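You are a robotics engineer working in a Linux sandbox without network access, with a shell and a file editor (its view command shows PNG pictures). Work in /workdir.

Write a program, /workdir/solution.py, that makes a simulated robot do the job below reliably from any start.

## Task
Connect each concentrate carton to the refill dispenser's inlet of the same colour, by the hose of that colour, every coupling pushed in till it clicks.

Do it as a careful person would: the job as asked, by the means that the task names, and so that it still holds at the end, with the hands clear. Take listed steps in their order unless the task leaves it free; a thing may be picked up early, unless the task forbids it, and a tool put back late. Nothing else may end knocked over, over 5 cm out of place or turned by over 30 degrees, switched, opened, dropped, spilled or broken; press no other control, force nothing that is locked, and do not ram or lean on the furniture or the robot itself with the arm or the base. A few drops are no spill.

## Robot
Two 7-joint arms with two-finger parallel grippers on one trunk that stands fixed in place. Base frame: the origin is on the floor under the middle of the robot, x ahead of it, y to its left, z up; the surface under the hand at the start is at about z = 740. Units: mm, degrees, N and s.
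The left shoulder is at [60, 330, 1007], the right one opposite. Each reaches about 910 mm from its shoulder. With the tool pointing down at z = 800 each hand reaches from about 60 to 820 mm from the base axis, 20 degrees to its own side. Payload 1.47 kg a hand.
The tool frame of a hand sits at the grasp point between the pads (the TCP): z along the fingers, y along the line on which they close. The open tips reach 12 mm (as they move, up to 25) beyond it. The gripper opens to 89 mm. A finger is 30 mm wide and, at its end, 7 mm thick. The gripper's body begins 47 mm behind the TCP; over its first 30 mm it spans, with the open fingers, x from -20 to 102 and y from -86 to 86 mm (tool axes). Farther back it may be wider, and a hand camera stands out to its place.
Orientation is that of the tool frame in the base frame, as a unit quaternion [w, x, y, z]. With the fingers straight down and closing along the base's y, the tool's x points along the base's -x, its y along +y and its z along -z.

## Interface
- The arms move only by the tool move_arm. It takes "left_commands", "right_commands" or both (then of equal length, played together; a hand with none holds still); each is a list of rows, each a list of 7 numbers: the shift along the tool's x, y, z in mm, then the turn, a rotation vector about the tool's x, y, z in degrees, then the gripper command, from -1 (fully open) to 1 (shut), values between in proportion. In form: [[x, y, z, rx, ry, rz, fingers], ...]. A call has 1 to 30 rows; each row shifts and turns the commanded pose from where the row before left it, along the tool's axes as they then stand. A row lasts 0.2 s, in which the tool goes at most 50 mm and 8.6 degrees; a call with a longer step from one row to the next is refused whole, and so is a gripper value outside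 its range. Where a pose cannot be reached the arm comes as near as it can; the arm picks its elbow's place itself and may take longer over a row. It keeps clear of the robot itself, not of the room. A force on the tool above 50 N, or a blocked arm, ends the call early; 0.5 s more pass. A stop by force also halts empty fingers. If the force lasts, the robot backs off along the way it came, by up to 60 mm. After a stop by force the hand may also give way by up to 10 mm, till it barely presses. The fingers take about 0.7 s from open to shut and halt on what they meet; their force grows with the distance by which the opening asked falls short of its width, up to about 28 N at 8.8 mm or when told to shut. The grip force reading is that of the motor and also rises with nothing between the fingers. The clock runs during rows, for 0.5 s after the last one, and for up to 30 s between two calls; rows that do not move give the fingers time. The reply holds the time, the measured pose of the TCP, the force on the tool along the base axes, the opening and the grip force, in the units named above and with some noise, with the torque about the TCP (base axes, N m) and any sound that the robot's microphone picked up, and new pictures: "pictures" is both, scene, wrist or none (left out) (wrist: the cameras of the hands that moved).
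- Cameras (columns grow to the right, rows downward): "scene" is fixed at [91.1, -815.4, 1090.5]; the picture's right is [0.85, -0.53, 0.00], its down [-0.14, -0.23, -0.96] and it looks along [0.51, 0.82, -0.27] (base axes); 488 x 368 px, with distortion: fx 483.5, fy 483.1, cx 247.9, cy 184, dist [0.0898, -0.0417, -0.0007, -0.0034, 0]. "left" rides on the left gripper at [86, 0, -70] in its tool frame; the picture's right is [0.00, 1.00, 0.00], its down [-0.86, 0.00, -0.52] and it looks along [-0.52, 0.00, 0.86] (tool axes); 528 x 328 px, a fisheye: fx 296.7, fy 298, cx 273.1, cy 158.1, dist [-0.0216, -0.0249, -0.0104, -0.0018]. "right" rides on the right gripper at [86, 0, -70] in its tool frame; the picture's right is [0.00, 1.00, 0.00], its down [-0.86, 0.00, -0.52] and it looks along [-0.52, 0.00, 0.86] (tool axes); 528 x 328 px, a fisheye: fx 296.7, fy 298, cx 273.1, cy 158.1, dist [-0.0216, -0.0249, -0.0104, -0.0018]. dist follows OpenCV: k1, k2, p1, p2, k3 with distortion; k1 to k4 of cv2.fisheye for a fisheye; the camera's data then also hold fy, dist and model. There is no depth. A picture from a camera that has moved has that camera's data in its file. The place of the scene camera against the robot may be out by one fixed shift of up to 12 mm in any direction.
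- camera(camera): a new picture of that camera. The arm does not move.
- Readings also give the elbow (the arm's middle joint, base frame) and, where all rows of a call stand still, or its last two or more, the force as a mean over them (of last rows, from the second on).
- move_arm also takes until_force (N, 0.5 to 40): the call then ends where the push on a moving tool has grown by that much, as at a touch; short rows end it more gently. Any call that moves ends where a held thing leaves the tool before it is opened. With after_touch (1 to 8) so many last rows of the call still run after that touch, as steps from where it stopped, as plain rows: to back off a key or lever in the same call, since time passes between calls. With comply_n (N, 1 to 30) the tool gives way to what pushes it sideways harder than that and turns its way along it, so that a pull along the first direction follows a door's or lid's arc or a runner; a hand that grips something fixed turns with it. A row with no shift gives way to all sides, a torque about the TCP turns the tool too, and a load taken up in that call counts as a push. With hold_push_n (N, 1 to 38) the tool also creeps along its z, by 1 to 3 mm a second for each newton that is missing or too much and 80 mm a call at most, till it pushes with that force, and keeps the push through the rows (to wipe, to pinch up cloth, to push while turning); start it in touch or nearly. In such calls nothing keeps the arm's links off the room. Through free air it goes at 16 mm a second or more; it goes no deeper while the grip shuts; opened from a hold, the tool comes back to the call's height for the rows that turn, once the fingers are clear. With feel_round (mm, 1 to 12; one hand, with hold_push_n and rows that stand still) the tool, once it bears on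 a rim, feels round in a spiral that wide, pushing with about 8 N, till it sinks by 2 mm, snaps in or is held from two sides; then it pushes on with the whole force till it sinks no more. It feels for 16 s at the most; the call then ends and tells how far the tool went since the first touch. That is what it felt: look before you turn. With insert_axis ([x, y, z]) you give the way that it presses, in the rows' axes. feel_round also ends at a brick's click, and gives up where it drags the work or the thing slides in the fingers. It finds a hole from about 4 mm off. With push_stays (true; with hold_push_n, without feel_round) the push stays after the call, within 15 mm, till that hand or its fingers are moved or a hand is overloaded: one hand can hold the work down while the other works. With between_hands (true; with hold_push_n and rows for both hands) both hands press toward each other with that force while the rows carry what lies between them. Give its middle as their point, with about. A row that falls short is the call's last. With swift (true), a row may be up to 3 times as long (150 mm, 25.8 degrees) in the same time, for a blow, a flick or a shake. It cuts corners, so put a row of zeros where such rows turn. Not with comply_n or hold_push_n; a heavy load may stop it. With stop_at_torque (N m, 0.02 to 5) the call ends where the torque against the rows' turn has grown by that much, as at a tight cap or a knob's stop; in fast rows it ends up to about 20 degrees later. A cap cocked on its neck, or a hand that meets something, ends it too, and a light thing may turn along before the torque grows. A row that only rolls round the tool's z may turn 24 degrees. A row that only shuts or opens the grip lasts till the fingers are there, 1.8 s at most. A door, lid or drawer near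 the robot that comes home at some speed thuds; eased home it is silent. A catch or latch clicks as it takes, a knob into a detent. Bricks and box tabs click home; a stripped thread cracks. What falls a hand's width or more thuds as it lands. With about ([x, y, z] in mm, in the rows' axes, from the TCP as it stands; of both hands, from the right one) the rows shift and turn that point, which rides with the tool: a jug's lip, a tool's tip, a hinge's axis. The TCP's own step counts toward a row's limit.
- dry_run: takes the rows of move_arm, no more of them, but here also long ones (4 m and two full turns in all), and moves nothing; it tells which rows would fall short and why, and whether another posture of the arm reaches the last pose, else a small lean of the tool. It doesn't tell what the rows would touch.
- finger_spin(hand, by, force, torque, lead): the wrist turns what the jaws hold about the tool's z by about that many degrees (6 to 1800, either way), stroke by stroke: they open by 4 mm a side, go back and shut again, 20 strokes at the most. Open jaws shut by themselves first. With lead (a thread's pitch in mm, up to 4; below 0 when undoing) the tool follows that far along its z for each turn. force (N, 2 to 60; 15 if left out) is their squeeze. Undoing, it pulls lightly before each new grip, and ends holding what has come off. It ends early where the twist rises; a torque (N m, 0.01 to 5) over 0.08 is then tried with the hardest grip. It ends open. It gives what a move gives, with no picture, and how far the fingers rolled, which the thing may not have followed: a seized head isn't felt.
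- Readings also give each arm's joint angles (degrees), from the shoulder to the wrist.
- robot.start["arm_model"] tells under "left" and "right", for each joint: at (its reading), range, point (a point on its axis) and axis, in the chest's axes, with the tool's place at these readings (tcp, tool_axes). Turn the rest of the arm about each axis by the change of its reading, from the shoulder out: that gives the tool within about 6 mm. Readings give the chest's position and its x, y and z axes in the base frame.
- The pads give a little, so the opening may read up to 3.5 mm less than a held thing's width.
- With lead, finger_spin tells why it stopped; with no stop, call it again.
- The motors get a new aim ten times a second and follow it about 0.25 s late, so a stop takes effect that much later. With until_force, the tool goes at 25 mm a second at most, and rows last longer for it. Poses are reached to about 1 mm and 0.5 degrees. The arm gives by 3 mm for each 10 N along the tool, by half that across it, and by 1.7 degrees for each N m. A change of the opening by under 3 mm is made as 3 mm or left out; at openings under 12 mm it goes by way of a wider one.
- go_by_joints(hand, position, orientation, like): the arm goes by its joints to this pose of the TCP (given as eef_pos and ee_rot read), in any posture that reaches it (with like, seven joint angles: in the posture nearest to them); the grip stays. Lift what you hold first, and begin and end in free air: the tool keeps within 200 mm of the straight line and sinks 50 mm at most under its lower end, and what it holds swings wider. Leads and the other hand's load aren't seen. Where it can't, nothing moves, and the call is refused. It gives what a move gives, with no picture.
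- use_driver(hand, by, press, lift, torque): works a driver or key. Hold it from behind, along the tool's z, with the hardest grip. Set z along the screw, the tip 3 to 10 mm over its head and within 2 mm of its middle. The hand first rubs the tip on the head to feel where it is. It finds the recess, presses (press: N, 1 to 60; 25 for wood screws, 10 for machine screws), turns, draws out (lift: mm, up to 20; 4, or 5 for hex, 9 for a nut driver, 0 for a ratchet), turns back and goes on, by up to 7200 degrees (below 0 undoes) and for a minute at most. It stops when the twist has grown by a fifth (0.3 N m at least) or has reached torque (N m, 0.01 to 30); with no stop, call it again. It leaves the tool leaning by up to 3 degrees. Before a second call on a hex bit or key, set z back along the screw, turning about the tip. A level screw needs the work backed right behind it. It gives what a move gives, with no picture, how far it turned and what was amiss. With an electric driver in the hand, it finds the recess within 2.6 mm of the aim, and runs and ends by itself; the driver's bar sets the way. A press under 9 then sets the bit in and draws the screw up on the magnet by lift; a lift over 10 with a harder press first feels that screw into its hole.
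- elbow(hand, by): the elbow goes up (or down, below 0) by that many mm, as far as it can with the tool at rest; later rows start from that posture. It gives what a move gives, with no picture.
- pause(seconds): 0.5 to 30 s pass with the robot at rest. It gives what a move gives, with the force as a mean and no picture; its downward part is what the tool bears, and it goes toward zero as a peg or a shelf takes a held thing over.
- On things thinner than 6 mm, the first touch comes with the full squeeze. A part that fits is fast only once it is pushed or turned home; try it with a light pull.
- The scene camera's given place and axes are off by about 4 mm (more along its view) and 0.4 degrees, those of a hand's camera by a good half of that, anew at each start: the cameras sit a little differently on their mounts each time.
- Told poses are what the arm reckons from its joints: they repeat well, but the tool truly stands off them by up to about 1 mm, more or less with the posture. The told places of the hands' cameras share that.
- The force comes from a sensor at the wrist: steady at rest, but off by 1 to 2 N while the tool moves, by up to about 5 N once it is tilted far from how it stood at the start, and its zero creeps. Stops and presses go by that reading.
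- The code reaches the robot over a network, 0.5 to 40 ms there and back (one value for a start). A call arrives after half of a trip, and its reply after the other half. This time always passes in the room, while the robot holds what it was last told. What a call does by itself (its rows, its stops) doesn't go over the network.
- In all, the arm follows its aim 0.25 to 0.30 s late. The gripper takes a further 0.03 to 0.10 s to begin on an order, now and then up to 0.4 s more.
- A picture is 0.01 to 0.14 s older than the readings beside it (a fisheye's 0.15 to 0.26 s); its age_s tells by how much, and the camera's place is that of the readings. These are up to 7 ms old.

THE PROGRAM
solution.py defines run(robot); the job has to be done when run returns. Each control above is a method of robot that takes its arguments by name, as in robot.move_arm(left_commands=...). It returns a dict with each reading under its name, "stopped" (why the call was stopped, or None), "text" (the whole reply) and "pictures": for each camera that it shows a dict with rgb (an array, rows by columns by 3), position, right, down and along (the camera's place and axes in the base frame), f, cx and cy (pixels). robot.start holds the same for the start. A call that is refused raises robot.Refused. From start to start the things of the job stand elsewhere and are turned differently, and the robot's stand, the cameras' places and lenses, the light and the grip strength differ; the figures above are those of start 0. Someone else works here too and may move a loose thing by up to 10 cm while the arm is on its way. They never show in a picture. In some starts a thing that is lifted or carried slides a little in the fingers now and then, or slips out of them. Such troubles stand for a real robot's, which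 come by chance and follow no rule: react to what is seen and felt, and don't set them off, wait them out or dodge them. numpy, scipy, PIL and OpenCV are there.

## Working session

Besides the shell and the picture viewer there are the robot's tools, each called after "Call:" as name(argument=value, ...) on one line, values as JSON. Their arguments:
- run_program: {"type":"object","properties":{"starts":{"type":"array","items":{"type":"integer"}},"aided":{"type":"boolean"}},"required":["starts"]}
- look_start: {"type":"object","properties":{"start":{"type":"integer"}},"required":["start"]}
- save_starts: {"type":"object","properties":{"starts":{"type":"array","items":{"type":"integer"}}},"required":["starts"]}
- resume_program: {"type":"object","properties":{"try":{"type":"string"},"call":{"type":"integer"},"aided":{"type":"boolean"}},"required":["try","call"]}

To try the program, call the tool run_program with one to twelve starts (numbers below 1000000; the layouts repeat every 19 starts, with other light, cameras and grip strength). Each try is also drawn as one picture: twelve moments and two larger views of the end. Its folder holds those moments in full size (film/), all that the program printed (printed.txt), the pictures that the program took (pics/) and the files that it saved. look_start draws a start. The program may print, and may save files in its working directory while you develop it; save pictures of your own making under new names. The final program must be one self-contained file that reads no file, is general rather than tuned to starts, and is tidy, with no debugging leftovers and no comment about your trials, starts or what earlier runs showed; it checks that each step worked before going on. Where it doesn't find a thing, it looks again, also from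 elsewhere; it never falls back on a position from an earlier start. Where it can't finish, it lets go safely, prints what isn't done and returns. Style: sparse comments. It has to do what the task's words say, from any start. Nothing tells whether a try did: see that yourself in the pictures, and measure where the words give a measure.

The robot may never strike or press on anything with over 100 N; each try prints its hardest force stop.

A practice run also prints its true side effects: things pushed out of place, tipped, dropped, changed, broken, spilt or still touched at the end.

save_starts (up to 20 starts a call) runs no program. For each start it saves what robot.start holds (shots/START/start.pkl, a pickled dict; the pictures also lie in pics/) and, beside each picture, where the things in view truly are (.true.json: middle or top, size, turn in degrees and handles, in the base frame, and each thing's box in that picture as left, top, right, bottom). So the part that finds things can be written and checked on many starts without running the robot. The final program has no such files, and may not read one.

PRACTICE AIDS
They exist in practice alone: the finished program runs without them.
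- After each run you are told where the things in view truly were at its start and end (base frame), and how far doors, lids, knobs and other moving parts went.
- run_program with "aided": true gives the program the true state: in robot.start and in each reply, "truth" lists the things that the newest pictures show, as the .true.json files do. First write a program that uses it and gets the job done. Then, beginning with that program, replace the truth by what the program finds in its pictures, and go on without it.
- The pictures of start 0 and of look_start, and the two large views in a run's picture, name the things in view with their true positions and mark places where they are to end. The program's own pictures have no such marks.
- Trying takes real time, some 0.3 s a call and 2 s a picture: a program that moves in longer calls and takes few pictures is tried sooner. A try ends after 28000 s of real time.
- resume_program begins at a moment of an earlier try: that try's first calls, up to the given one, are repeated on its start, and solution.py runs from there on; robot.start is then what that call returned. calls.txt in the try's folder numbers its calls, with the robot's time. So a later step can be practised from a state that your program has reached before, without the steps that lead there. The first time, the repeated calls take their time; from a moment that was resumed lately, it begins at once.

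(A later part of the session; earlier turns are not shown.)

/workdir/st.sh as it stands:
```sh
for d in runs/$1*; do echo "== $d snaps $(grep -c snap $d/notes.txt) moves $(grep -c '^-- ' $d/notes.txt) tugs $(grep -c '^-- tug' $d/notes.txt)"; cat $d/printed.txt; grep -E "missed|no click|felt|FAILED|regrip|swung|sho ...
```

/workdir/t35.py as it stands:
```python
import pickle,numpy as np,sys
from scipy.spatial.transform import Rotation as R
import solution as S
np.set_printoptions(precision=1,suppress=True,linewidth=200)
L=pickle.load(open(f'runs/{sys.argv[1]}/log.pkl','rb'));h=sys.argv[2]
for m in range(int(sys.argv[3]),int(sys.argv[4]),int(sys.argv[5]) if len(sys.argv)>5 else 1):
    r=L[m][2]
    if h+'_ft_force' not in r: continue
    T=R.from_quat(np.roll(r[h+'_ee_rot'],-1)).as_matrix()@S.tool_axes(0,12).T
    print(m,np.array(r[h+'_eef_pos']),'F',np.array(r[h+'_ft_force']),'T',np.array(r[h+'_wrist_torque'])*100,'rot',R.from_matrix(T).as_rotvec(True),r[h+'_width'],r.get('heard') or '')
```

Call:
run_program(starts=[131,134,137,147,149])

```text
start 131: the program ran to its end; ended at 1878 s after 939 calls; force stops 0; side effects: none; picture: runs/026_start131/film.png
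truly, at the start (base frame, mm): purple hose middle [413.0, 197.0, 744.0]; purple hose coupling middle [552.0, 148.0, 749.0], turned -126.0 degrees; purple hose coupling middle [492.0, 85.0, 750.0], turned -126.0 degrees; blue hose middle [429.0, 230.0, 749.0]; blue hose coupling middle [549.0, 296.0, 749.0], turned -79.0 degrees; blue hose coupling middle [568.0, 238.0, 750.0], turned -71.0 degrees; pink hose middle [458.0, 58.0, 744.0]; pink hose coupling middle [592.0, 97.0, 749.0], turned -93.0 degrees; pink hose coupling middle [595.0, 16.0, 749.0], turned -91.0 degrees; green hose middle [437.0, -222.0, 745.0]; green hose coupling middle [505.0, -348.0, 749.0], turned -137.0 degrees; green hose coupling middle [558.0, -290.0, 750.0], turned -137.0 degrees; yellow hose middle [451.0, -228.0, 748.0]; yellow hose coupling middle [586.0, -180.0, 749.0], turned -55.0 degrees; yellow hose coupling middle [530.0, -110.0, 750.0], turned -48.0 degrees; hand wash carton middle [732.0, 105.0, 790.0], turned -90.0 degrees
truly, at the end (base frame, mm): purple hose middle [525.0, 139.0, 764.0]; purple hose coupling middle [639.0, 293.0, 780.0], turned -89.0 degrees; purple hose coupling middle [639.0, -15.0, 780.0], turned -90.0 degrees; blue hose middle [521.0, 51.0, 766.0]; blue hose coupling middle [639.0, 195.0, 780.0], turned -89.0 degrees; blue hose coupling middle [639.0, -94.0, 780.0], turned -92.0 degrees; pink hose middle [506.0, 65.0, 758.0]; pink hose coupling middle [639.0, 105.0, 780.0], turned -90.0 degrees; pink hose coupling middle [639.0, 25.0, 780.0], turned -90.0 degrees; green hose middle [507.0, -131.0, 758.0]; green hose coupling middle [639.0, -215.0, 780.0], turned -90.0 degrees; green hose coupling middle [639.0, -55.0, 780.0], turned -89.0 degrees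; yellow hose middle [508.0, -221.0, 760.0]; yellow hose coupling middle [639.0, -305.0, 780.0], turned -90.0 degrees; yellow hose coupling middle [639.0, -135.0, 780.0], turned -89.0 degrees; sweeper wheel middle [641.0, 632.0, 770.0], turned -90.0 degrees

start 134: the program ran to its end; ended at 1722 s after 873 calls; force stops 0; side effects: none; picture: runs/026_start134/film.png
truly, at the start (base frame, mm): purple hose middle [363.0, 212.0, 744.0]; purple hose coupling middle [504.0, 219.0, 749.0], turned -103.0 degrees; purple hose coupling middle [485.0, 142.0, 749.0], turned -104.0 degrees; blue hose middle [313.0, 250.0, 746.0]; blue hose coupling middle [392.0, 370.0, 749.0], turned -47.0 degrees; blue hose coupling middle [421.0, 326.0, 750.0], turned -38.0 degrees; pink hose middle [342.0, 3.0, 746.0]; pink hose coupling middle [457.0, 94.0, 749.0], turned -67.0 degrees; pink hose coupling middle [475.0, 19.0, 749.0], turned -63.0 degrees; green hose middle [315.0, -149.0, 744.0]; green hose coupling middle [389.0, -256.0, 749.0], turned -123.0 degrees; green hose coupling middle [454.0, -208.0, 749.0], turned -126.0 degrees; yellow hose middle [306.0, -102.0, 748.0]; yellow hose coupling middle [435.0, -82.0, 750.0], turned -66.0 degrees; yellow hose coupling middle [436.0, -52.0, 750.0], turned -82.0 degrees; hand wash carton middle [632.0, 155.0, 790.0], turned -90.0 degrees
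truly, at the end (base frame, mm): purple hose middle [422.0, 185.0, 764.0]; purple hose coupling middle [537.0, 338.0, 780.0], turned -86.0 degrees; purple hose coupling middle [539.0, 35.0, 780.0], turned -91.0 degrees; blue hose middle [420.0, 104.0, 776.0]; blue hose coupling middle [539.0, 245.0, 780.0], turned -90.0 degrees; blue hose coupling middle [539.0, -45.0, 780.0], turned -91.0 degrees; pink hose middle [406.0, 106.0, 758.0]; pink hose coupling middle [539.0, 156.0, 780.0], turned -90.0 degrees; pink hose coupling middle [538.0, 74.0, 780.0], turned -89.0 degrees; green hose middle [407.0, -87.0, 758.0]; green hose coupling middle [539.0, -165.0, 780.0], turned -90.0 degrees; green hose coupling middle [539.0, -6.0, 780.0], turned -89.0 degrees; yellow hose middle [411.0, -192.0, 760.0]; yellow hose coupling middle [539.0, -298.0, 780.0], turned -91.0 degrees; yellow hose coupling middle [539.0, -86.0, 780.0], turned -88.0 degrees; bleach carton middle [632.0, 343.0, 790.0], turned -87.0 degrees

start 137: the program ran to its end; ended at 2349 s after 1199 calls; force stops 0; side effects: none; picture: runs/026_start137/film.png
truly, at the start (base frame, mm): purple hose middle [460.0, -19.0, 745.0]; purple hose coupling middle [545.0, 95.0, 749.0], turned -51.0 degrees; purple hose coupling middle [585.0, 37.0, 749.0], turned -50.0 degrees; blue hose middle [414.0, 295.0, 744.0]; blue hose coupling middle [550.0, 258.0, 749.0], turned -122.0 degrees; blue hose coupling middle [508.0, 190.0, 749.0], turned -122.0 degrees; pink hose middle [438.0, -92.0, 745.0]; pink hose coupling middle [557.0, -132.0, 750.0], turned -123.0 degrees; pink hose coupling middle [569.0, -101.0, 749.0], turned -82.0 degrees; green hose middle [409.0, -280.0, 745.0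]; green hose coupling middle [517.0, -382.0, 749.0], turned -120.0 degrees; green hose coupling middle [539.0, -306.0, 749.0], turned -124.0 degrees; yellow hose middle [406.0, -251.0, 751.0]; yellow hose coupling middle [541.0, -265.0, 750.0], turned 79.0 degrees; yellow hose coupling middle [529.0, -224.0, 749.0], turned 112.0 degrees
truly, at the end (base frame, mm): purple hose middle [523.0, 84.0, 762.0]; purple hose coupling middle [639.0, 235.0, 780.0], turned -89.0 degrees; purple hose coupling middle [639.0, -64.0, 780.0], turned -92.0 degrees; blue hose middle [531.0, 10.0, 775.0]; blue hose coupling middle [639.0, -144.0, 780.0], turned -91.0 degrees; blue hose coupling middle [639.0, 145.0, 779.0], turned 22.0 degrees; pink hose middle [515.0, 21.0, 761.0]; pink hose coupling middle [639.0, -24.0, 780.0], turned -92.0 degrees; pink hose coupling middle [639.0, 55.0, 780.0], turned -89.0 degrees; green hose middle [507.0, -186.0, 761.0]; green hose coupling middle [639.0, -266.0, 780.0], turned -90.0 degrees; green hose coupling middle [639.0, -105.0, 780.0], turned -89.0 degrees; yellow hose middle [531.0, -268.0, 769.0]; yellow hose coupling middle [639.0, -354.0, 780.0], turned 89.0 degrees; yellow hose coupling middle [639.0, -186.0, 780.0], turned 92.0 degrees; sweeper wheel middle [640.0, 582.0, 770.0], turned -90.0 degrees

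start 147: the program ran to its end; ended at 1664 s after 870 calls; force stops 0; side effects: none; picture: runs/026_start147/film.png
truly, at the start (base frame, mm): purple hose middle [442.0, 1.0, 749.0]; purple hose coupling middle [512.0, 125.0, 749.0], turned -43.0 degrees; purple hose coupling middle [540.0, 86.0, 749.0], turned -32.0 degrees; blue hose middle [347.0, 211.0, 743.0]; blue hose coupling middle [479.0, 261.0, 749.0], turned -86.0 degrees; blue hose coupling middle [485.0, 181.0, 749.0], turned -86.0 degrees; pink hose middle [416.0, -29.0, 744.0]; pink hose coupling middle [556.0, -49.0, 749.0], turned -114.0 degrees; pink hose coupling middle [525.0, -112.0, 749.0], turned -111.0 degrees; green hose middle [453.0, -267.0, 748.0]; green hose coupling middle [503.0, -396.0, 749.0], turned -139.0 degrees; green hose coupling middle [590.0, -335.0, 749.0], turned -129.0 degrees; yellow hose middle [448.0, -240.0, 745.0]; yellow hose coupling middle [595.0, -254.0, 750.0], turned -82.0 degrees; yellow hose coupling middle [567.0, -184.0, 749.0], turned -85.0 degrees; whitener carton middle [733.0, -265.0, 790.0], turned -90.0 degrees
truly, at the end (base frame, mm): purple hose middle [525.0, 92.0, 765.0]; purple hose coupling middle [639.0, -64.0, 780.0], turned -91.0 degrees; purple hose coupling middle [639.0, 235.0, 780.0], turned 91.0 degrees; blue hose middle [521.0, 2.0, 772.0]; blue hose coupling middle [639.0, 145.0, 780.0], turned -90.0 degrees; blue hose coupling middle [639.0, -145.0, 780.0], turned -90.0 degrees; pink hose middle [506.0, 19.0, 758.0]; pink hose coupling middle [639.0, 56.0, 780.0], turned -90.0 degrees; pink hose coupling middle [639.0, -25.0, 780.0], turned -90.0 degrees; green hose middle [507.0, -184.0, 760.0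]; green hose coupling middle [639.0, -265.0, 780.0], turned -90.0 degrees; green hose coupling middle [639.0, -105.0, 780.0], turned -89.0 degrees; yellow hose middle [508.0, -271.0, 759.0]; yellow hose coupling middle [639.0, -354.0, 780.0], turned -91.0 degrees; yellow hose coupling middle [639.0, -185.0, 780.0], turned -89.0 degrees; sweeper wheel middle [640.0, 582.0, 770.0], turned -90.0 degrees

start 149: the program ran to its end; ended at 1433 s after 744 calls; force stops 0; side effects: none; picture: runs/026_start149/film.png
truly, at the start (base frame, mm): purple hose middle [411.0, 56.0, 744.0]; purple hose coupling middle [541.0, 111.0, 749.0], turned -83.0 degrees; purple hose coupling middle [550.0, 32.0, 749.0], turned -83.0 degrees; blue hose middle [395.0, 234.0, 744.0]; blue hose coupling middle [531.0, 270.0, 749.0], turned -92.0 degrees; blue hose coupling middle [529.0, 190.0, 749.0], turned -92.0 degrees; pink hose middle [409.0, -74.0, 744.0]; pink hose coupling middle [540.0, -20.0, 749.0], turned -84.0 degrees; pink hose coupling middle [548.0, -100.0, 749.0], turned -84.0 degrees; green hose middle [451.0, -328.0, 744.0]; green hose coupling middle [584.0, -378.0, 749.0], turned -94.0 degrees; green hose coupling middle [590.0, -298.0, 749.0], turned -94.0 degrees; yellow hose middle [462.0, -185.0, 744.0]; yellow hose coupling middle [597.0, -228.0, 749.0], turned -91.0 degrees; yellow hose coupling middle [599.0, -148.0, 749.0], turned -91.0 degrees; whitener carton middle [733.0, -265.0, 790.0], turned -90.0 degrees
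truly, at the end (base frame, mm): purple hose middle [523.0, 87.0, 763.0]; purple hose coupling middle [638.0, 238.0, 780.0], turned -87.0 degrees; purple hose coupling middle [639.0, -64.0, 780.0], turned -91.0 degrees; blue hose middle [520.0, 4.0, 766.0]; blue hose coupling middle [639.0, 145.0, 780.0], turned -90.0 degrees; blue hose coupling middle [639.0, -144.0, 780.0], turned -91.0 degrees; pink hose middle [506.0, 8.0, 758.0]; pink hose coupling middle [639.0, 56.0, 780.0], turned -90.0 degrees; pink hose coupling middle [639.0, -24.0, 780.0], turned -90.0 degrees; green hose middle [507.0, -184.0, 760.0]; green hose coupling middle [640.0, -265.0, 780.0], turned -90.0 degrees; green hose coupling middle [639.0, -104.0, 780.0], turned -90.0 degrees; yellow hose middle [507.0, -273.0, 759.0]; yellow hose coupling middle [639.0, -356.0, 779.0], turned -90.0 degrees; yellow hose coupling middle [638.0, -184.0, 780.0], turned -90.0 degrees; sweeper wheel middle [640.0, 582.0, 770.0], turned -90.0 degrees
```

```bash
cd /workdir; sed -i 's/missed|/missed|drawn out|back out.*, |/' st.sh; sh st.sh 026; grep -B12 -A12 "drawn out" runs/026_start131/notes.txt | cut -c1-170
```

```text
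== runs/026_start131 snaps 10 moves 21 tugs 2
FAILED pick
FAILED pick
   probe back -0.3 [-0.4  0.6  0.1]
   no click: push 38 touch 15.6 depth 19.0 [-38.6  -0.8   2.5]
   regrip 19.1
   no click: push 0 touch 0.0 depth 20.1 [-0.3  0.  -0.1]
   regrip 0.0
== runs/026_start134 snaps 10 moves 20 tugs 2
   swung [  0.  -49.3   0. ] [ 529.7 -298.5  819.1] [-5.2 -0.4  1.1]
== runs/026_start137 snaps 10 moves 32 tugs 10
   no click: push 11 touch -5.1 depth -4.6 [-13.5   0.7   4.1]
   missed by [ 0.  -1.  -6.9] [-6.2  1.   3.9]
   no click: push 12 touch -4.5 depth -4.2 [-17.1   1.9   7.8]
   missed by [ 0.  -2.4 -3.9] [-7.8  0.8  4.7]
   no click: push 11 touch -4.0 depth -4.1 [-15.    0.8   5.2]
   no click: push 12 touch -4.2 depth -4.2 [-16.4   1.6   6.1]
   felt [ 2.1 -5.8  4.8] None
   no click: push 13 touch 1.6 depth 1.8 [-15.9   2.1   6.9]
   missed by [ 0.  -0.9  2. ] [-19.6   3.4   9.8]
FAILED plug
   probe back -6.0 [ 0.1  0.2 -0.5]
FAILED carry
FAILED pick
   width 5.6
FAILED pick
FAILED pick
-- shove 1030 blue [626.9 147.9 780. ]
FAILED pick
FAILED pick
   tug held [-2.8 -0.6 -0.4]
== runs/026_start147 snaps 10 moves 20 tugs 2
FAILED pick
FAILED pick
FAILED pick
FAILED pick
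   probe back -0.4 [-0.5  0.1 -0.7]
   hooked [-5.8  1.1  0.5]
   probe back -2.9 [-0.  -0.1 -0.2]
== runs/026_start149 snaps 10 moves 15 tugs 0
   probe back -2.0 [-0.9 -0.1 -0.3]
```

```bash
cd /workdir; grep -B12 -A6 "touch 15.6" runs/026_start131/notes.txt | cut -c1-150; echo; grep -E "^-- |pinch [0-9]|FAILED|tug held|entry|coupling|in hand|width|probe|socket " runs/026_start137/notes.txt | cut -c1-150 | sed -n 20,140p
```

```text
   in hand [ 0.4 -0.  -0.2] 0.5 -2.0
   heard snap push 23 touch 1.4 depth 12.5 [-26.1   1.8   7.6]
survey 772 pu(153,-54,18)-85/1.0/30
plan 6.9 pu2>-14 | bl1/pu2 | pu2:0.8
-- 774 right purple [495.8 -54.2 767. ] -86 plug [635. -14. 780.]
   socket purple [647. -14. 780.] (([649.6, -15.2, 779.3]), (0.3), 1.0)
   coupling [496.1 -53.4 764.7] ypr [-85.4   2.2   9.4] 1.00
   entry 1.6 45.0 0.0 0.0
   carried [-0.   0.6 -0.2]
   in hand [-0.2 -0.  -0.2] 4.0 1.0
   stop 799 ('right', ([611.6,  -5.4, 796. ]), ([-0.4,  0.9, -0.8])) stopped in row 11 (right hand): the force on the tool changed by as mu
   probe back -0.3 [-0.4  0.6  0.1]
   no click: push 38 touch 15.6 depth 19.0 [-38.6  -0.8   2.5]
   regrip 19.1
   no click: push 0 touch 0.0 depth 20.1 [-0.3  0.  -0.1]
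   regrip 0.0
survey 863 pu(57,-29,9)-53/1.0/30
   pinch cost 3.7
-- tug 865 left purple [591.9 -29.7 758.4] [522.5  54.  789.2] [-37.5  13.9   0. ]

   entry 0.2 0.0 0.0 0.0
   in hand [1.5 0.  5.4] -0.75 2.0
-- 251 right green [ 512.8 -379.4  749.1] -53 park [ 555.  -400.9  749. ]
   coupling [ 513.5 -378.8  748.2] ypr [-53.3   0.6  -0.6] 0.99
   entry 0.0 0.0 0.0 0.0
-- tug 278 right green [ 620.2 -300.4  749. ] [ 571.3 -264.9  766.9] [-64.7   6.7   0. ]
   pinch 0.0
-- tug 294 right green [ 619.4 -301.2  749.1] [ 587.9 -276.3  768.9] [-64.3   9.5   0. ]
   pinch 0.0
-- 310 left pink [549.7 -93.9 748.9] -35 plug [638.  55. 780.]
   socket pink [650.  55. 780.] (([649. ,  55.9, 779.8]), (-0.1), 1.0)
   coupling [549.4 -91.8 749.5] ypr [-34.6   1.3   1. ] 0.80
   entry 2.9 20.0 0.0 5.0
   in hand [ 0.6 -0.   4.6] -0.75 -1.0
-- tug 368 left pink [629.3  23.  780.1] [583.1  42.  798.4] [-25.1  60.    0. ]
   pinch 4.8
-- tug 387 left pink [616.   82.9 749.4] [577.7  94.4 766.5] [-62.3  18.7   0. ]
   pinch 5.2
-- 406 left blue [566.1 257.7 750.4] 14 plug [ 638. -146.  780.]
   socket blue [ 650. -146.  780.] (([ 650.6, -144.7,  779.4]), (-0.2), 1.0)
   coupling [565.1 257.7 750.5] ypr [12.9  3.9  0.9] 0.98
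   entry 0.0 0.0 0.0 0.0
   in hand [0.2 0.  0.4] -0.5 0.0
-- 466 left pink [560.9 144.7 750.2] 14 plug [638. -26. 780.]
   socket pink [650. -26. 780.] (([648.9, -24.8, 780.5]), (0.5), 1.0)
   coupling [560.9 145.5 749.2] ypr [14.   1.4  0.9] 0.93
   entry 2.5 15.0 0.0 0.0
   in hand [ 0.7 -0.   0.2] 0.25 0.0
-- 521 left blue [583.9  -3.4 786. ] 60 plug [638. 145. 780.]
   socket blue [650. 145. 780.] (([648.9, 145.9, 779.7]), (0.1), 1.0)
   coupling [584.3  -3.1 783.8] ypr [59.1 11.2 -0. ] 0.97
   entry 0.8 -25.0 0.0 0.0
   in hand [ 2.3  0.  -0.2] 1.0 1.0
FAILED plug
-- 647 right yellow [ 616.5 -272.3  751.5] -26 plug [ 638. -356.  780.]
   socket yellow [ 650. -356.  780.] (([ 649.6, -355.3,  779.4]), (-0.3), 1.0)
   coupling [ 615.1 -270.4  749.5] ypr [-26.3  -2.9  -5. ] 0.84
   entry 3.5 -50.0 -5.0 5.0
   in hand [-3.6  0.   5.2] 2.5 6.0
   probe back -6.0 [ 0.1  0.2 -0.5]
-- tug 709 right green [ 633.2 -347.7  748.8] [ 583.5 -273.   766.5] [-30.   26.4   0. ]
   pinch 5.6
-- tug 728 right green [ 609.8 -322.7  749. ] [ 583.1 -292.7  766.5] [-26.6  29.9   0. ]
   pinch 5.2
-- 747 right green [ 599.1 -301.7  748.5] -49 plug [ 638. -107.  780.]
   socket green [ 650. -107.  780.] (([ 650.1, -105.6,  779.6]), (0.0), 1.0)
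   coupling [ 598.2 -300.5  748.5] ypr [-50.6   0.5  -3.8] 0.99
   entry 0.0 0.0 0.0 0.0
FAILED carry
-- 775 right green [ 600.6 -306.3  749. ] -49 park [ 554.7 -294.4  749. ]
   coupling [ 599.7 -305.   748.6] ypr [-51.1   1.3  -3.7] 0.99
   entry 0.0 0.0 0.0 0.0
-- 802 right green [ 566.7 -296.6  748.4] -12 plug [ 638. -266.  780.]
   socket green [ 650. -266.  780.] (([ 649.3, -265.3,  779.8]), (-0.3), 1.0)
   coupling [ 567.7 -294.8  748.8] ypr [-12.8  -1.1  -6.8] 0.51
   entry 1.0 10.0 0.0 0.0
FAILED pick
-- tug 824 right green [ 572.9 -272.5  750. ] [ 492.4 -241.7  776.8] [-59.4 -26.5   0. ]
   pinch 5.6
-- 843 right green [ 514.4 -270.5  756.8] -134 plug [ 637.3 -265.3  779.8]
   socket green [ 649.3 -265.3  779.8] (([ 650.6, -265.1,  779. ]), (-0.2), 1.0)
   coupling [ 526.6 -273.9  758.3] ypr [-137.7    6.    -2.8] 0.36
   entry 18.6 50.0 0.0 0.0
   width 5.6
FAILED pick
-- tug 870 right green [ 596.5 -215.1  751.4] [ 465.6 -188.6  766.5] [-48.7  43.    0. ]
   pinch 5.2
-- 889 right green [498.5 -99.6 748.9] 41 plug [ 638.1 -105.6  779.6]
   socket green [ 650.1 -105.6  779.6] (([ 650. , -105.3,  779.3]), (0.3), 1.0)
   coupling [499.1 -99.1 749. ] ypr [42.3  1.8  1. ] 0.68
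   entry 0.0 0.0 0.0 0.0
   in hand [-0.3  0.  -0.4] -0.25 0.0
-- 946 right green [ 588.8 -273.3  749.2] -14 plug [ 638.6 -265.1  779. ]
   socket green [ 650.6 -265.1  779. ] (([ 649.7, -265.4,  779.4]), (-0.2), 1.0)
   coupling [ 588.9 -272.8  749.1] ypr [-15.4  -0.7  -3.6] 0.98
   entry 0.0 0.0 0.0 0.0
   in hand [-0.3  0.  -0.2] 0.0 -1.0
-- 1007 left blue [657.8 165.4 805. ] 64 plug [636.9 145.9 779.7]
   socket blue [648.9 145.9 779.7] None
   socket blue [626.9 147.9 780. ] None
FAILED pick
-- shove 1030 blue [626.9 147.9 780. ]
   socket blue [626.9 147.9 780. ] None
   socket blue [661.9 143.9 780. ] None
-- 1050 left blue [624.8 144.1 781.7] 4 plug [650.3 147.  780. ]
   socket blue [661.9 143.9 780. ] None
   socket blue [660.9 145.9 780. ] None
FAILED pick
-- 1072 left blue [624.4 144.2 781.5] 4 plug [648.9 145.9 780. ]
   socket blue [660.9 145.9 780. ] None
   socket blue [659.9 138.9 780. ] None
FAILED pick
-- tug 1099 left blue [624.9 144.3 781.4] [585.4 138.6 800.8] [-64.3  -9.3   0. ]
   pinch 5.2
   tug held [-2.8 -0.6 -0.4]
-- tug 1121 left blue [624.2 149.9 752.9] [588.3 115.4 771.1] [-46.9 -45.    0. ]
   pinch 5.2
-- 1140 left blue [580.1 101.3 753.8] 41 plug [651.4 130.4 780. ]
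   socket blue [659.9 138.9 780. ] (([645.3, 144.3, 779.9]), (0.5), 1.0)
   coupling [580.  101.4 753.1] ypr [41.2 -8.4 17.4] 1.00
   entry 0.0 0.0 0.0 0.0
   in hand [-0.1  0.   0.3] -1.25 3.0
```

```bash
cd /workdir; grep -n "^survey" runs/026_start137/notes.txt | awk '{printf "%d:%s ", NR-1, $2}'; python sv.py 026_start137 12,13,14,16,17,18,26,27,28 ; sed -n '/^-- 521/,/^-- 647/p' runs/026_start137/notes.txt | cut -c1-170
```

```text
0:16 1:72 2:98 3:125 4:191 5:250 6:277 7:293 8:309 9:367 10:386 11:405 12:465 13:520 14:645 15:708 16:727 17:746 18:774 19:801 20:823 21:842 22:869 23:888 24:945 25:1001 26:1006 27:1028 28:1049 29:1070 30:1098 31:1120 32:1139 33:1200 34 (615, 1539, 3)
-- 521 left blue [583.9  -3.4 786. ] 60 plug [638. 145. 780.]
   socket blue [650. 145. 780.] (([648.9, 145.9, 779.7]), (0.1), 1.0)
   coupling [584.3  -3.1 783.8] ypr [59.1 11.2 -0. ] 0.97
   entry 0.8 -25.0 0.0 0.0
   carried [-0.  -0.6 -0.2]
   in hand [ 2.3  0.  -0.2] 1.0 1.0
   no click: push 11 touch -5.1 depth -4.6 [-13.5   0.7   4.1]
   missed by [ 0.  -1.  -6.9] [-6.2  1.   3.9]
   no click: push 12 touch -4.5 depth -4.2 [-17.1   1.9   7.8]
   missed by [ 0.  -2.4 -3.9] [-7.8  0.8  4.7]
   no click: push 11 touch -4.0 depth -4.1 [-15.    0.8   5.2]
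   no click: push 12 touch -4.2 depth -4.2 [-16.4   1.6   6.1]
   felt [ 2.1 -5.8  4.8] None
   no click: push 13 touch 1.6 depth 1.8 [-15.9   2.1   6.9]
   missed by [ 0.  -0.9  2. ] [-19.6   3.4   9.8]
FAILED plug
   stop 634 ('left', ([610. , 144.5, 807.6]), ([-5.5,  0.1, -0.6])) stopped in row 3 (left hand): the force on the tool changed by as much
   stop 635 ('left', ([609.3, 144.7, 807.5]), ([-2.2,  1.7,  0.1])) stopped in row 4 (left hand): the force on the tool changed by as much
survey 645 gr(30,-300,0)-43/0.9/30 gr(103,-410,0)-52/0.9/30 ye(33,-272,2)-25/0.9/30
plan 11.3 ye2>-356 gr1>-107 gr2>-266 | ye1/gr1 ye1/gr2 ye2/gr1 ye2/gr2 | gr1:3.6 ye2:2.4
-- 647 right yellow [ 616.5 -272.3  751.5] -26 plug [ 638. -356.  780.]
```

View /workdir/v/s.png

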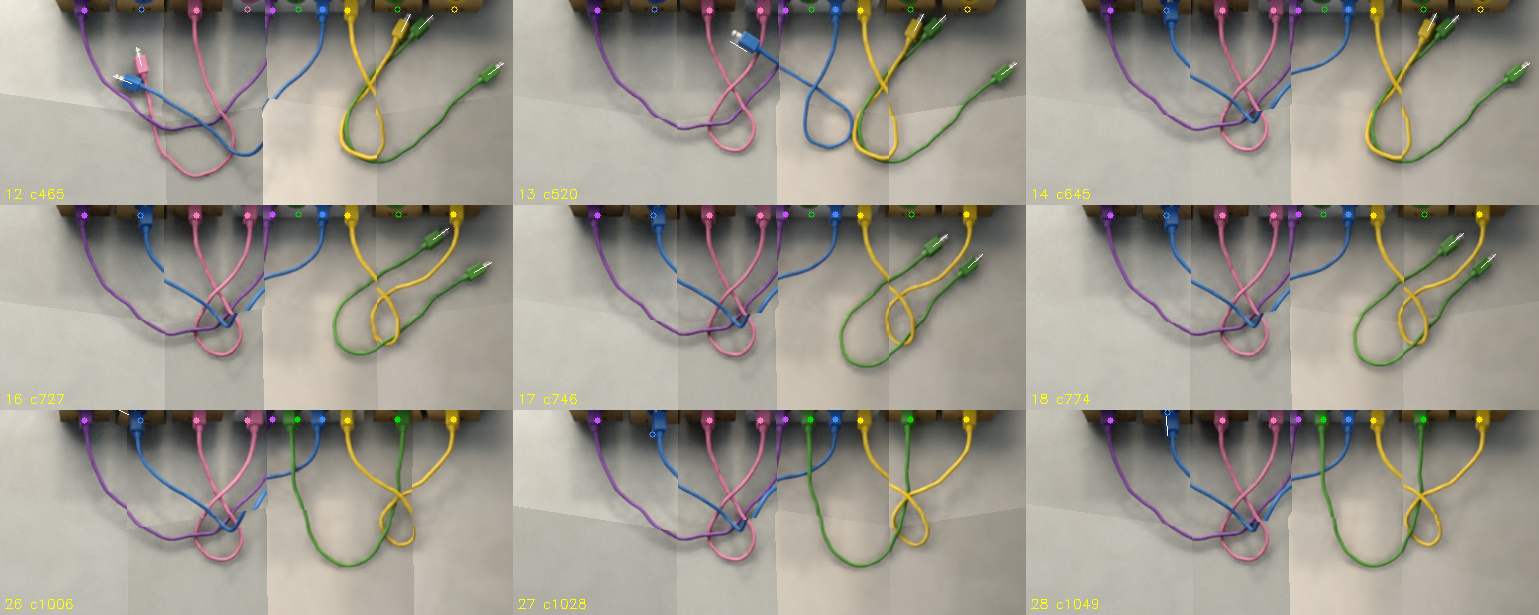

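```bash
cd /workdir; python t35.py 026_start137 left 618 640 | cut -c1-130; sed -n 140,359p src/b_vision.py
```

```text
618 [614.2 141.6 809.8] F [-8.7 -0.1  2. ] T [-2.  6.  4.] rot [3.3 2.1 0. ] 17.9 
619 [614.2 141.6 809.8] F [-5.7 -0.9 -0.1] T [-4.  4.  1.] rot [3.7 2.1 0. ] 17.9 
620 [613.7 141.6 808. ] F [-8.8 -0.1  2. ] T [1. 2. 6.] rot [ 3.8 -0.2  0.1] 17.9 
621 [613.8 141.6 808.1] F [-14.4   0.6   4.2] T [4. 6. 9.] rot [3.8 0.1 0.1] 17.9 
622 [613.9 141.6 808.3] F [-18.5   0.6   5.7] T [ 1. 11.  9.] rot [ 3.8  0.4 -0.1] 17.9 
623 [613.9 141.7 808.2] F [-21.2   1.1   6.8] T [ 8. 22. 13.] rot [ 3.7  0.2 -0.1] 17.9 
624 [613.9 141.7 808.2] F [-21.4   1.2   6.9] T [ 6. 18. 13.] rot [ 3.7  0.2 -0.1] 17.9 
625 [613.9 141.7 808.1] F [-21.4   1.3   6.9] T [ 5. 18. 12.] rot [ 3.7  0.2 -0.1] 17.9 
626 [614.  141.7 808.1] F [-21.3   1.2   6.7] T [ 6. 19. 13.] rot [ 3.7  0.2 -0.1] 17.9 
627 [614.  141.7 808.1] F [-21.3   1.1   6.8] T [ 6. 19. 13.] rot [ 3.7  0.2 -0.1] 17.9 
628 [613.5 142.  807.5] F [-1.2 -2.3 -2.7] T [-5.  1. -4.] rot [ 3.4 -0.9 -0.1] 17.9 
629 [613.6 142.4 807.5] F [-1.7 -2.2 -2.8] T [-7. -1. -7.] rot [ 3.3 -0.9 -0.2] 17.9 
630 [613.6 142.6 807.5] F [-1.7 -2.1 -3. ] T [-7.  1. -7.] rot [ 3.3 -0.9 -0.2] 17.9 
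631 [613.6 142.7 807.5] F [-1.8 -2.1 -3.2] T [-6.  2. -5.] rot [ 3.4 -0.9 -0.1] 17.9 
632 [613.6 142.7 807.5] F [-2.  -2.1 -3.2] T [-4.  1. -4.] rot [ 3.4 -0.9 -0.1] 17.9 
633 [610.  144.5 807.6] F [-5.5  0.1 -0.6] T [1. 6. 6.] rot [ 3.6 -0.8  0.1] 17.9 
634 [609.3 144.7 807.5] F [-2.2  1.7  0.1] T [-1. -3.  7.] rot [ 2.7 -1.   0.5] 17.9 
635 [609.1 143.2 807.5] F [-0.3  0.1  0. ] T [ 0. -6.  0.] rot [ 2.5 -0.5 -0.1] 26.0 
636 [593.8 139.9 878.3] F [-0.3  0.2 -0.1] T [-3. -5.  0.] rot [ 2.5 -0.5 -0.1] 26.0 
637 [594.  139.9 878.1] F [-0.5  0.1 -0.1] T [-2. -7.  0.] rot [ 2.5 -0.5 -0.1] 88.8 
638 [573.5 139.9 950.3] F [-0.4  0.5  0.4] T [-7. -5. -2.] rot [ 2.4 -0.6 -0.1] 88.8 
639 [ 379.4  418.2 1031.5] F [-0.3 -0.4  0.1] T [ 4. -5.  1.] rot [ 2.8 -0.6 -0.1] 88.8 
    sides = np.repeat([side, -side], len(stations), axis=0)
    tail = np.tile(beads[:len(stations)], (2, 1)) + sides * np.tile(radii, 2)[:, None]
    bounds = (np.array([-half - 1, half + 1])[:, None] - eye) / (tail - eye + 1e-9)
    free = bounds.min(axis=0).max(axis=1) > bounds.max(axis=0).min(axis=1)
    return np.vstack([points[bare], tail[free]]), np.vstack([normals[bare], sides[free]])


CORE_POINTS = np.array([[x, y, 0.0] for x in (-9, -3, 3, 9) for y in (-5, 0, 5)])
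TAIL_POINTS = np.outer([-17.0, -21.0, -26.0, -31.0, -36.0], [1, 0, 0])


def coupling_scores(views, coupling, offsets, margin=2.0):
    """How well a coupling, moved by each offset, matches its colour's masks; up to 1."""
    turn, total, seen = coupling.axes, 0.0, 0.0
    for view in views:
        rim, normals = outline((view.origin - coupling.centre) @ turn)
        apart = max(margin, 2.0 / view.scale(coupling.centre)) * normals
        local = np.vstack([rim - apart, rim + apart, CORE_POINTS, TAIL_POINTS, [[NOSE_TIP, 0, 0]]])
        uv = view.project(coupling.centre + local @ turn.T)
        weight = (sample(view.clear, uv) > 0.99).mean() ** 6
        shifts = view.project(coupling.centre + offsets) - view.project(coupling.centre)
        own = sample(view.masks[coupling.colour], uv + shifts[:, None])
        other = sample(view.coloured, uv + shifts[:, None]) - own
        count = len(rim)
        inside, outside = own[:, :count] + 0.5 * other[:, :count], own[:, count:2 * count]
        filled = (own + 0.6 * other)[:, 2 * count:]
        core, tail, nose = filled[:, :len(CORE_POINTS)], filled[:, len(CORE_POINTS):-1], own[:, -1]
        solid = core.mean(axis=1) * np.clip(2.5 * own[:, 2 * count:2 * count + len(CORE_POINTS)].mean(axis=1), 0, 1)
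        match = (inside - outside).mean(axis=1) * solid * (0.6 + 0.4 * tail.mean(axis=1)) * (1 - 0.15 * nose)
        total, seen = total + weight * match, seen + weight
    return total / max(seen, 0.9)


def fit_coupling(views, coupling, table, reaches=(3.5, 2.0, 1.5)):
    """Refines a coupling's pose from the edges of its colour in the views."""
    fit = np.r_[coupling.centre, coupling.yaw, coupling.pitch, coupling.roll, 0.0]
    for reach in reaches:
        turn, marks = axes(*fit[3:6]), []
        for view in views:
            rim, normals = outline((view.origin - fit[:3]) @ turn)
            uv = view.project(fit[:3] + rim @ turn.T)
            normals = unit(view.project(fit[:3] + (rim + 0.1 * normals) @ turn.T) - uv)
            tint = np.minimum(view.tints[coupling.colour], 1.0)
            shift, slope = find_edges(-tint, uv, normals, max(2.0, reach * view.scale(fit[:3])))
            found = uv + shift[:, None] * normals
            beyond = sample(view.coloured, found + 3 * normals)
            weight = np.clip(slope / 0.12 - 0.2, 0, 1) * sample(view.clear, found + 2 * normals) * (1 - 0.6 * beyond)
            marks.append((view, rim, found, normals, weight))

        def errors(x):
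            turn = axes(*x[3:6])
            misses = [(((view.project(x[:3] + rim @ turn.T) - found) * normals).sum(axis=1) + x[6]) * weight
                      for view, rim, found, normals, weight in marks]
            rise = x[2] - table - BODY_SIDE / 2
            return np.concatenate([*misses, [0.04 * rise, 0.5 * min(rise + 2, 0), 0.06 * x[4], 0.06 * x[5], x[6]]])

        fit = least_squares(errors, fit, loss="cauchy", f_scale=0.8, x_scale=[1, 1, 1, 3, 3, 3, 0.3], max_nfev=15).x
    result = Coupling(coupling.colour, fit[:3], wrap(fit[3]), fit[4], fit[5])
    result.score = coupling_scores(views, result, np.zeros((1, 3)))[0]
    return result


def lay_on_table(coupling, views, table):
    """Blur makes a coupling look higher and more nose-up than it is; a low one lies flat or on its front edge."""
    rise = coupling.centre[2] - table - BODY_SIDE / 2
    dip = 1.5 + 0.8 * (rise - coupling.pitch)
    dip *= dip > 2.7
    hover = rise - BODY_HALF * np.sin(np.radians(dip))
    if hover < 3.2 and coupling.pitch < 9:
        sight = np.mean([view.origin for view in views], axis=0) - coupling.centre
        coupling.centre, coupling.pitch = coupling.centre - sight * hover / sight[2], -dip
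    else:
        coupling.pitch -= EDGE_PITCH


def match_coupling(views, colour, place, table, yaws=range(0, 360, 15), span=9.0):
    """The coupling of this colour that fits best near a place."""
    offsets = np.mgrid[-span:span + 0.1:span / 4, -span:span + 0.1:span / 4, -3:7:3.0].reshape(3, -1).T
    trials = []
    for yaw in yaws:
        scores = coupling_scores(views, Coupling(colour, place, yaw), offsets, 3.0)
        trials.append(Coupling(colour, place + offsets[scores.argmax()], yaw, score=scores.max()))
    first = max(trials, key=lambda trial: trial.score)
    if first.score < 0.2:
        return first
    rivals = [t for t in trials if abs(wrap(t.yaw - first.yaw)) > 40 and t.score > 0.75 * first.score]
    starts = [first] + sorted(rivals, key=lambda trial: -trial.score)[:2]
    return max((fit_coupling(views, start, table) for start in starts), key=lambda fit: fit.score)


def thick_places(views, colour, table, low, high):
    """Places between two corners where all views show something of this colour that is thicker than a hose."""
    pitch = 3.0
    plane = np.moveaxis(np.mgrid[low[0]:high[0]:pitch, low[1]:high[1]:pitch, 0:1][..., 0], 0, -1)
    best, height = np.zeros(plane.shape[:2], "f4"), np.zeros(plane.shape[:2])
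    for rise in (9.0, 17.0, 27.0, 38.0):
        total, seen = 0.0, 0.0
        for view in views:
            uv = view.project(plane + UP * (table + rise))
            weight = sample(view.clear, uv)
            total, seen = total + weight * sample(view.masks[colour], uv), seen + weight
        filled = cv2.GaussianBlur(((total / np.maximum(seen, 1)) ** 2).astype("f4"), (0, 0), 5.5 / pitch)
        filled *= 1 - 0.003 * rise
        best, height = np.maximum(best, filled), np.where(filled > best, rise, height)
    peaks = np.argwhere((best > 0.3) & (best == cv2.dilate(best, np.ones((5, 5)))))
    peaks = sorted(peaks, key=lambda peak: -best[tuple(peak)])
    return [plane[tuple(peak)] + UP * (table + height[tuple(peak)]) for peak in peaks]


def nearest_views(views, place, count=4):
    shown = [view for view in views if sample(view.clear, view.project(place + ring(20.0, 4))).min() > 0.99]
    return sorted(shown, key=lambda view: np.linalg.norm(view.origin - place))[:count]


def find_couplings(views, colour, table, low, high, is_free=lambda place: True):
    """Couplings of one colour between two corners (x, y), the clearest first."""
    found = []
    for place in list(filter(is_free, thick_places(views, colour, table, low, high)))[:6]:
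        near = nearest_views(views, place)
        if near:
            found.append(match_coupling(near, colour, place, table))
    kept = []
    for coupling in sorted(found, key=lambda c: -c.score):
        if coupling.score > 0.3 and is_free(coupling.centre):
            if all(np.linalg.norm(coupling.centre - other.centre) > 15 for other in kept):
                kept.append(coupling)
    return kept


def hose_evidence(views, colour, points):
    """Along a hose's middle every view shows its colour, or that of a hose lying on it."""
    own, other, seen = 0.0, 0.0, 0.0
    for view in views:
        uv = view.project(points)
        weight = sample(view.clear, uv) * (300.0 / np.linalg.norm(points - view.origin, axis=-1)) ** 3
        mask = sample(view.masks[colour], uv)
        own, other, seen = own + weight * mask, other + weight * (sample(view.coloured, uv) - mask), seen + weight
    return own / np.maximum(seen, 0.2), other / np.maximum(seen, 0.2)


def trace_hose(views, coupling, table, length):
    """The middle line of a hose from a coupling's nose on, as far as it is seen."""
    step, beam = 10.0, 40
    turns, rises = np.mgrid[-32:33:8.0, -6:6.1:2.0].reshape(2, -1)
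    paths = np.array([[coupling.at(along) for along in (20.0, 10.0, 0.0, -10.0, -20.0)]])
    yaws, scores, best = np.array([coupling.yaw + 180.0]), np.zeros(1), (0.0, paths[0])
    views = sorted(views, key=lambda view: np.linalg.norm(view.origin - coupling.at(-150.0)))[:5]
    for _ in range(int(length / step) - 1):
        ahead = np.radians(yaws[:, None] + turns)
        moves = np.stack([step * np.cos(ahead), step * np.sin(ahead), rises + 0 * ahead], axis=-1)
        tips = paths[:, -1, None] + moves
        tips[..., 2] = np.maximum(tips[..., 2], table + HOSE_RADIUS)
        own, other = hose_evidence(views, coupling.colour, tips)
        gains = own + 0.45 * other - 0.3 - 0.2 * (turns / 32) ** 2 - 0.01 * np.abs(rises) - 0.001 * (tips[..., 2] - table)
        totals = (scores[:, None] + gains).ravel()
        order = np.argsort(-totals)[:20 * beam]
        cells = np.round(tips.reshape(-1, 3)[order] / [2.0, 2.0, 3.0])
        kept = order[np.sort(np.unique(cells, axis=0, return_index=True)[1])[:beam]]
        paths = np.concatenate([paths[kept // len(turns)], tips.reshape(-1, 1, 3)[kept]], axis=1)
        yaws, scores = np.degrees(ahead).ravel()[kept], totals[kept]
        if scores[0] > best[0]:
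            best = scores[0], paths[0]
    return best[1]


def find_ends(views, colour, table, area, known, is_free):
    """Adds the free ends of a hose to the known ones; a faint or missing end is sought by following the hose."""
    found = find_couplings(views, colour, table, *area, is_free) if len(known) < 2 else []
    ends = (known + found)[:2]
    if len(known) < 2 and ends and (len(ends) < 2 or ends[1].score < 0.6):
        line = trace_hose(views, ends[0], table, HOSE_LENGTH)
        if len(line) * 10.0 > HOSE_LENGTH - 40:
            run = line[-2] - line[-6]
            yaws = np.degrees(np.arctan2(run[1], run[0])) + np.arange(-45, 46, 15)
            for place in line[-1:-6:-2]:
                near = nearest_views(views, place)
                if near:
                    found.append(match_coupling(near, colour, place + UP * 3, table, yaws))
        rivals = [end for end in found if np.linalg.norm(end.centre - ends[0].centre) > 15 and is_free(end.centre)]
        merits = [end.score + 0.2 * (np.linalg.norm(end.centre - line[-2]) < 35) for end in rivals]
        ends[1:] = [rivals[np.argmax(merits)]] if rivals and max(merits) > 0.4 else []
    for end in ends:
        end.leg = trace_hose(views, end, table, HOSE_LENGTH / 2)
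    return ends


def resample(line, count):
    lengths = np.r_[0.0, np.cumsum(np.linalg.norm(np.diff(line, axis=0), axis=1))]
    return np.stack([np.interp(np.linspace(0, lengths[-1], count), lengths, column) for column in line.T], axis=1)


def lies_over(views, *ends):
    """Where the legs of two ends meet: whether the first is on top anywhere, and whether the second is."""
    lines = [resample(end.leg, 5 * len(end.leg)) for end in ends]
    gaps = np.linalg.norm(lines[0][:, None, :2] - lines[1][:, :2], axis=2)
    meetings, count = ndimage.label(gaps < 7.0, np.ones((3, 3)))
    verdicts = [False, False]
    for label in range(1, count + 1):
        if gaps[meetings == label].min() < 4.0:
            parts = [line[np.unique(rows)] for line, rows in zip(lines, np.nonzero(meetings == label))]
            hidden = [np.sort(hose_evidence(views, end.colour, part)[1])[-3:].mean() for end, part in zip(ends, parts)]
            lead = hidden[1] - hidden[0] + (parts[0][:, 2].mean() - parts[1][:, 2].mean()) / 15.0
            verdicts[int(lead < 0)] = True
    return verdicts


def slip_in_hand(view, coupling):
    """How far a held coupling sits above its expected pose and how far its nose is raised, from its cross edges."""
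    across, arc = np.array([-6.5, -5.0, -3.5, 3.5, 5.0, 6.5]), np.radians([-50, -30, -10, 10, 30, 50])
    edges = np.array([[[12.4, y, 8.4] for y in across], [[-12.4, y, 8.4] for y in across],
                      [[-12.4, y, -8.4] for y in 7.0 * np.tanh(across / 3)],
                      [[-13.0, 5.5 * np.sin(angle), 5.5 * np.cos(angle)] for angle in arc]])
    trials = np.mgrid[-9:9.1:0.25, -24:24.1:1.0].reshape(2, -1).T
    turns = Rotation.from_euler("y", -trials[:, 1:], degrees=True).as_matrix()
    local = np.einsum("nij,ekj->neki", turns, edges) + trials[:, 0, None, None, None] * UP
    slope = np.gradient(cv2.GaussianBlur(np.log(view.rgb + 8), (0, 0), 1.0), axis=0)
    found = sample(slope, view.project(coupling.centre + local @ coupling.axes.T)).mean(axis=2)
    scores = np.sqrt(np.minimum(np.linalg.norm(found, axis=-1), 0.4)).sum(axis=1)
    return trials[np.argmax(scores - (trials[:, 0] / 12) ** 2 - (trials[:, 1] / 30) ** 2)] - [0.0, EDGE_PITCH]
```

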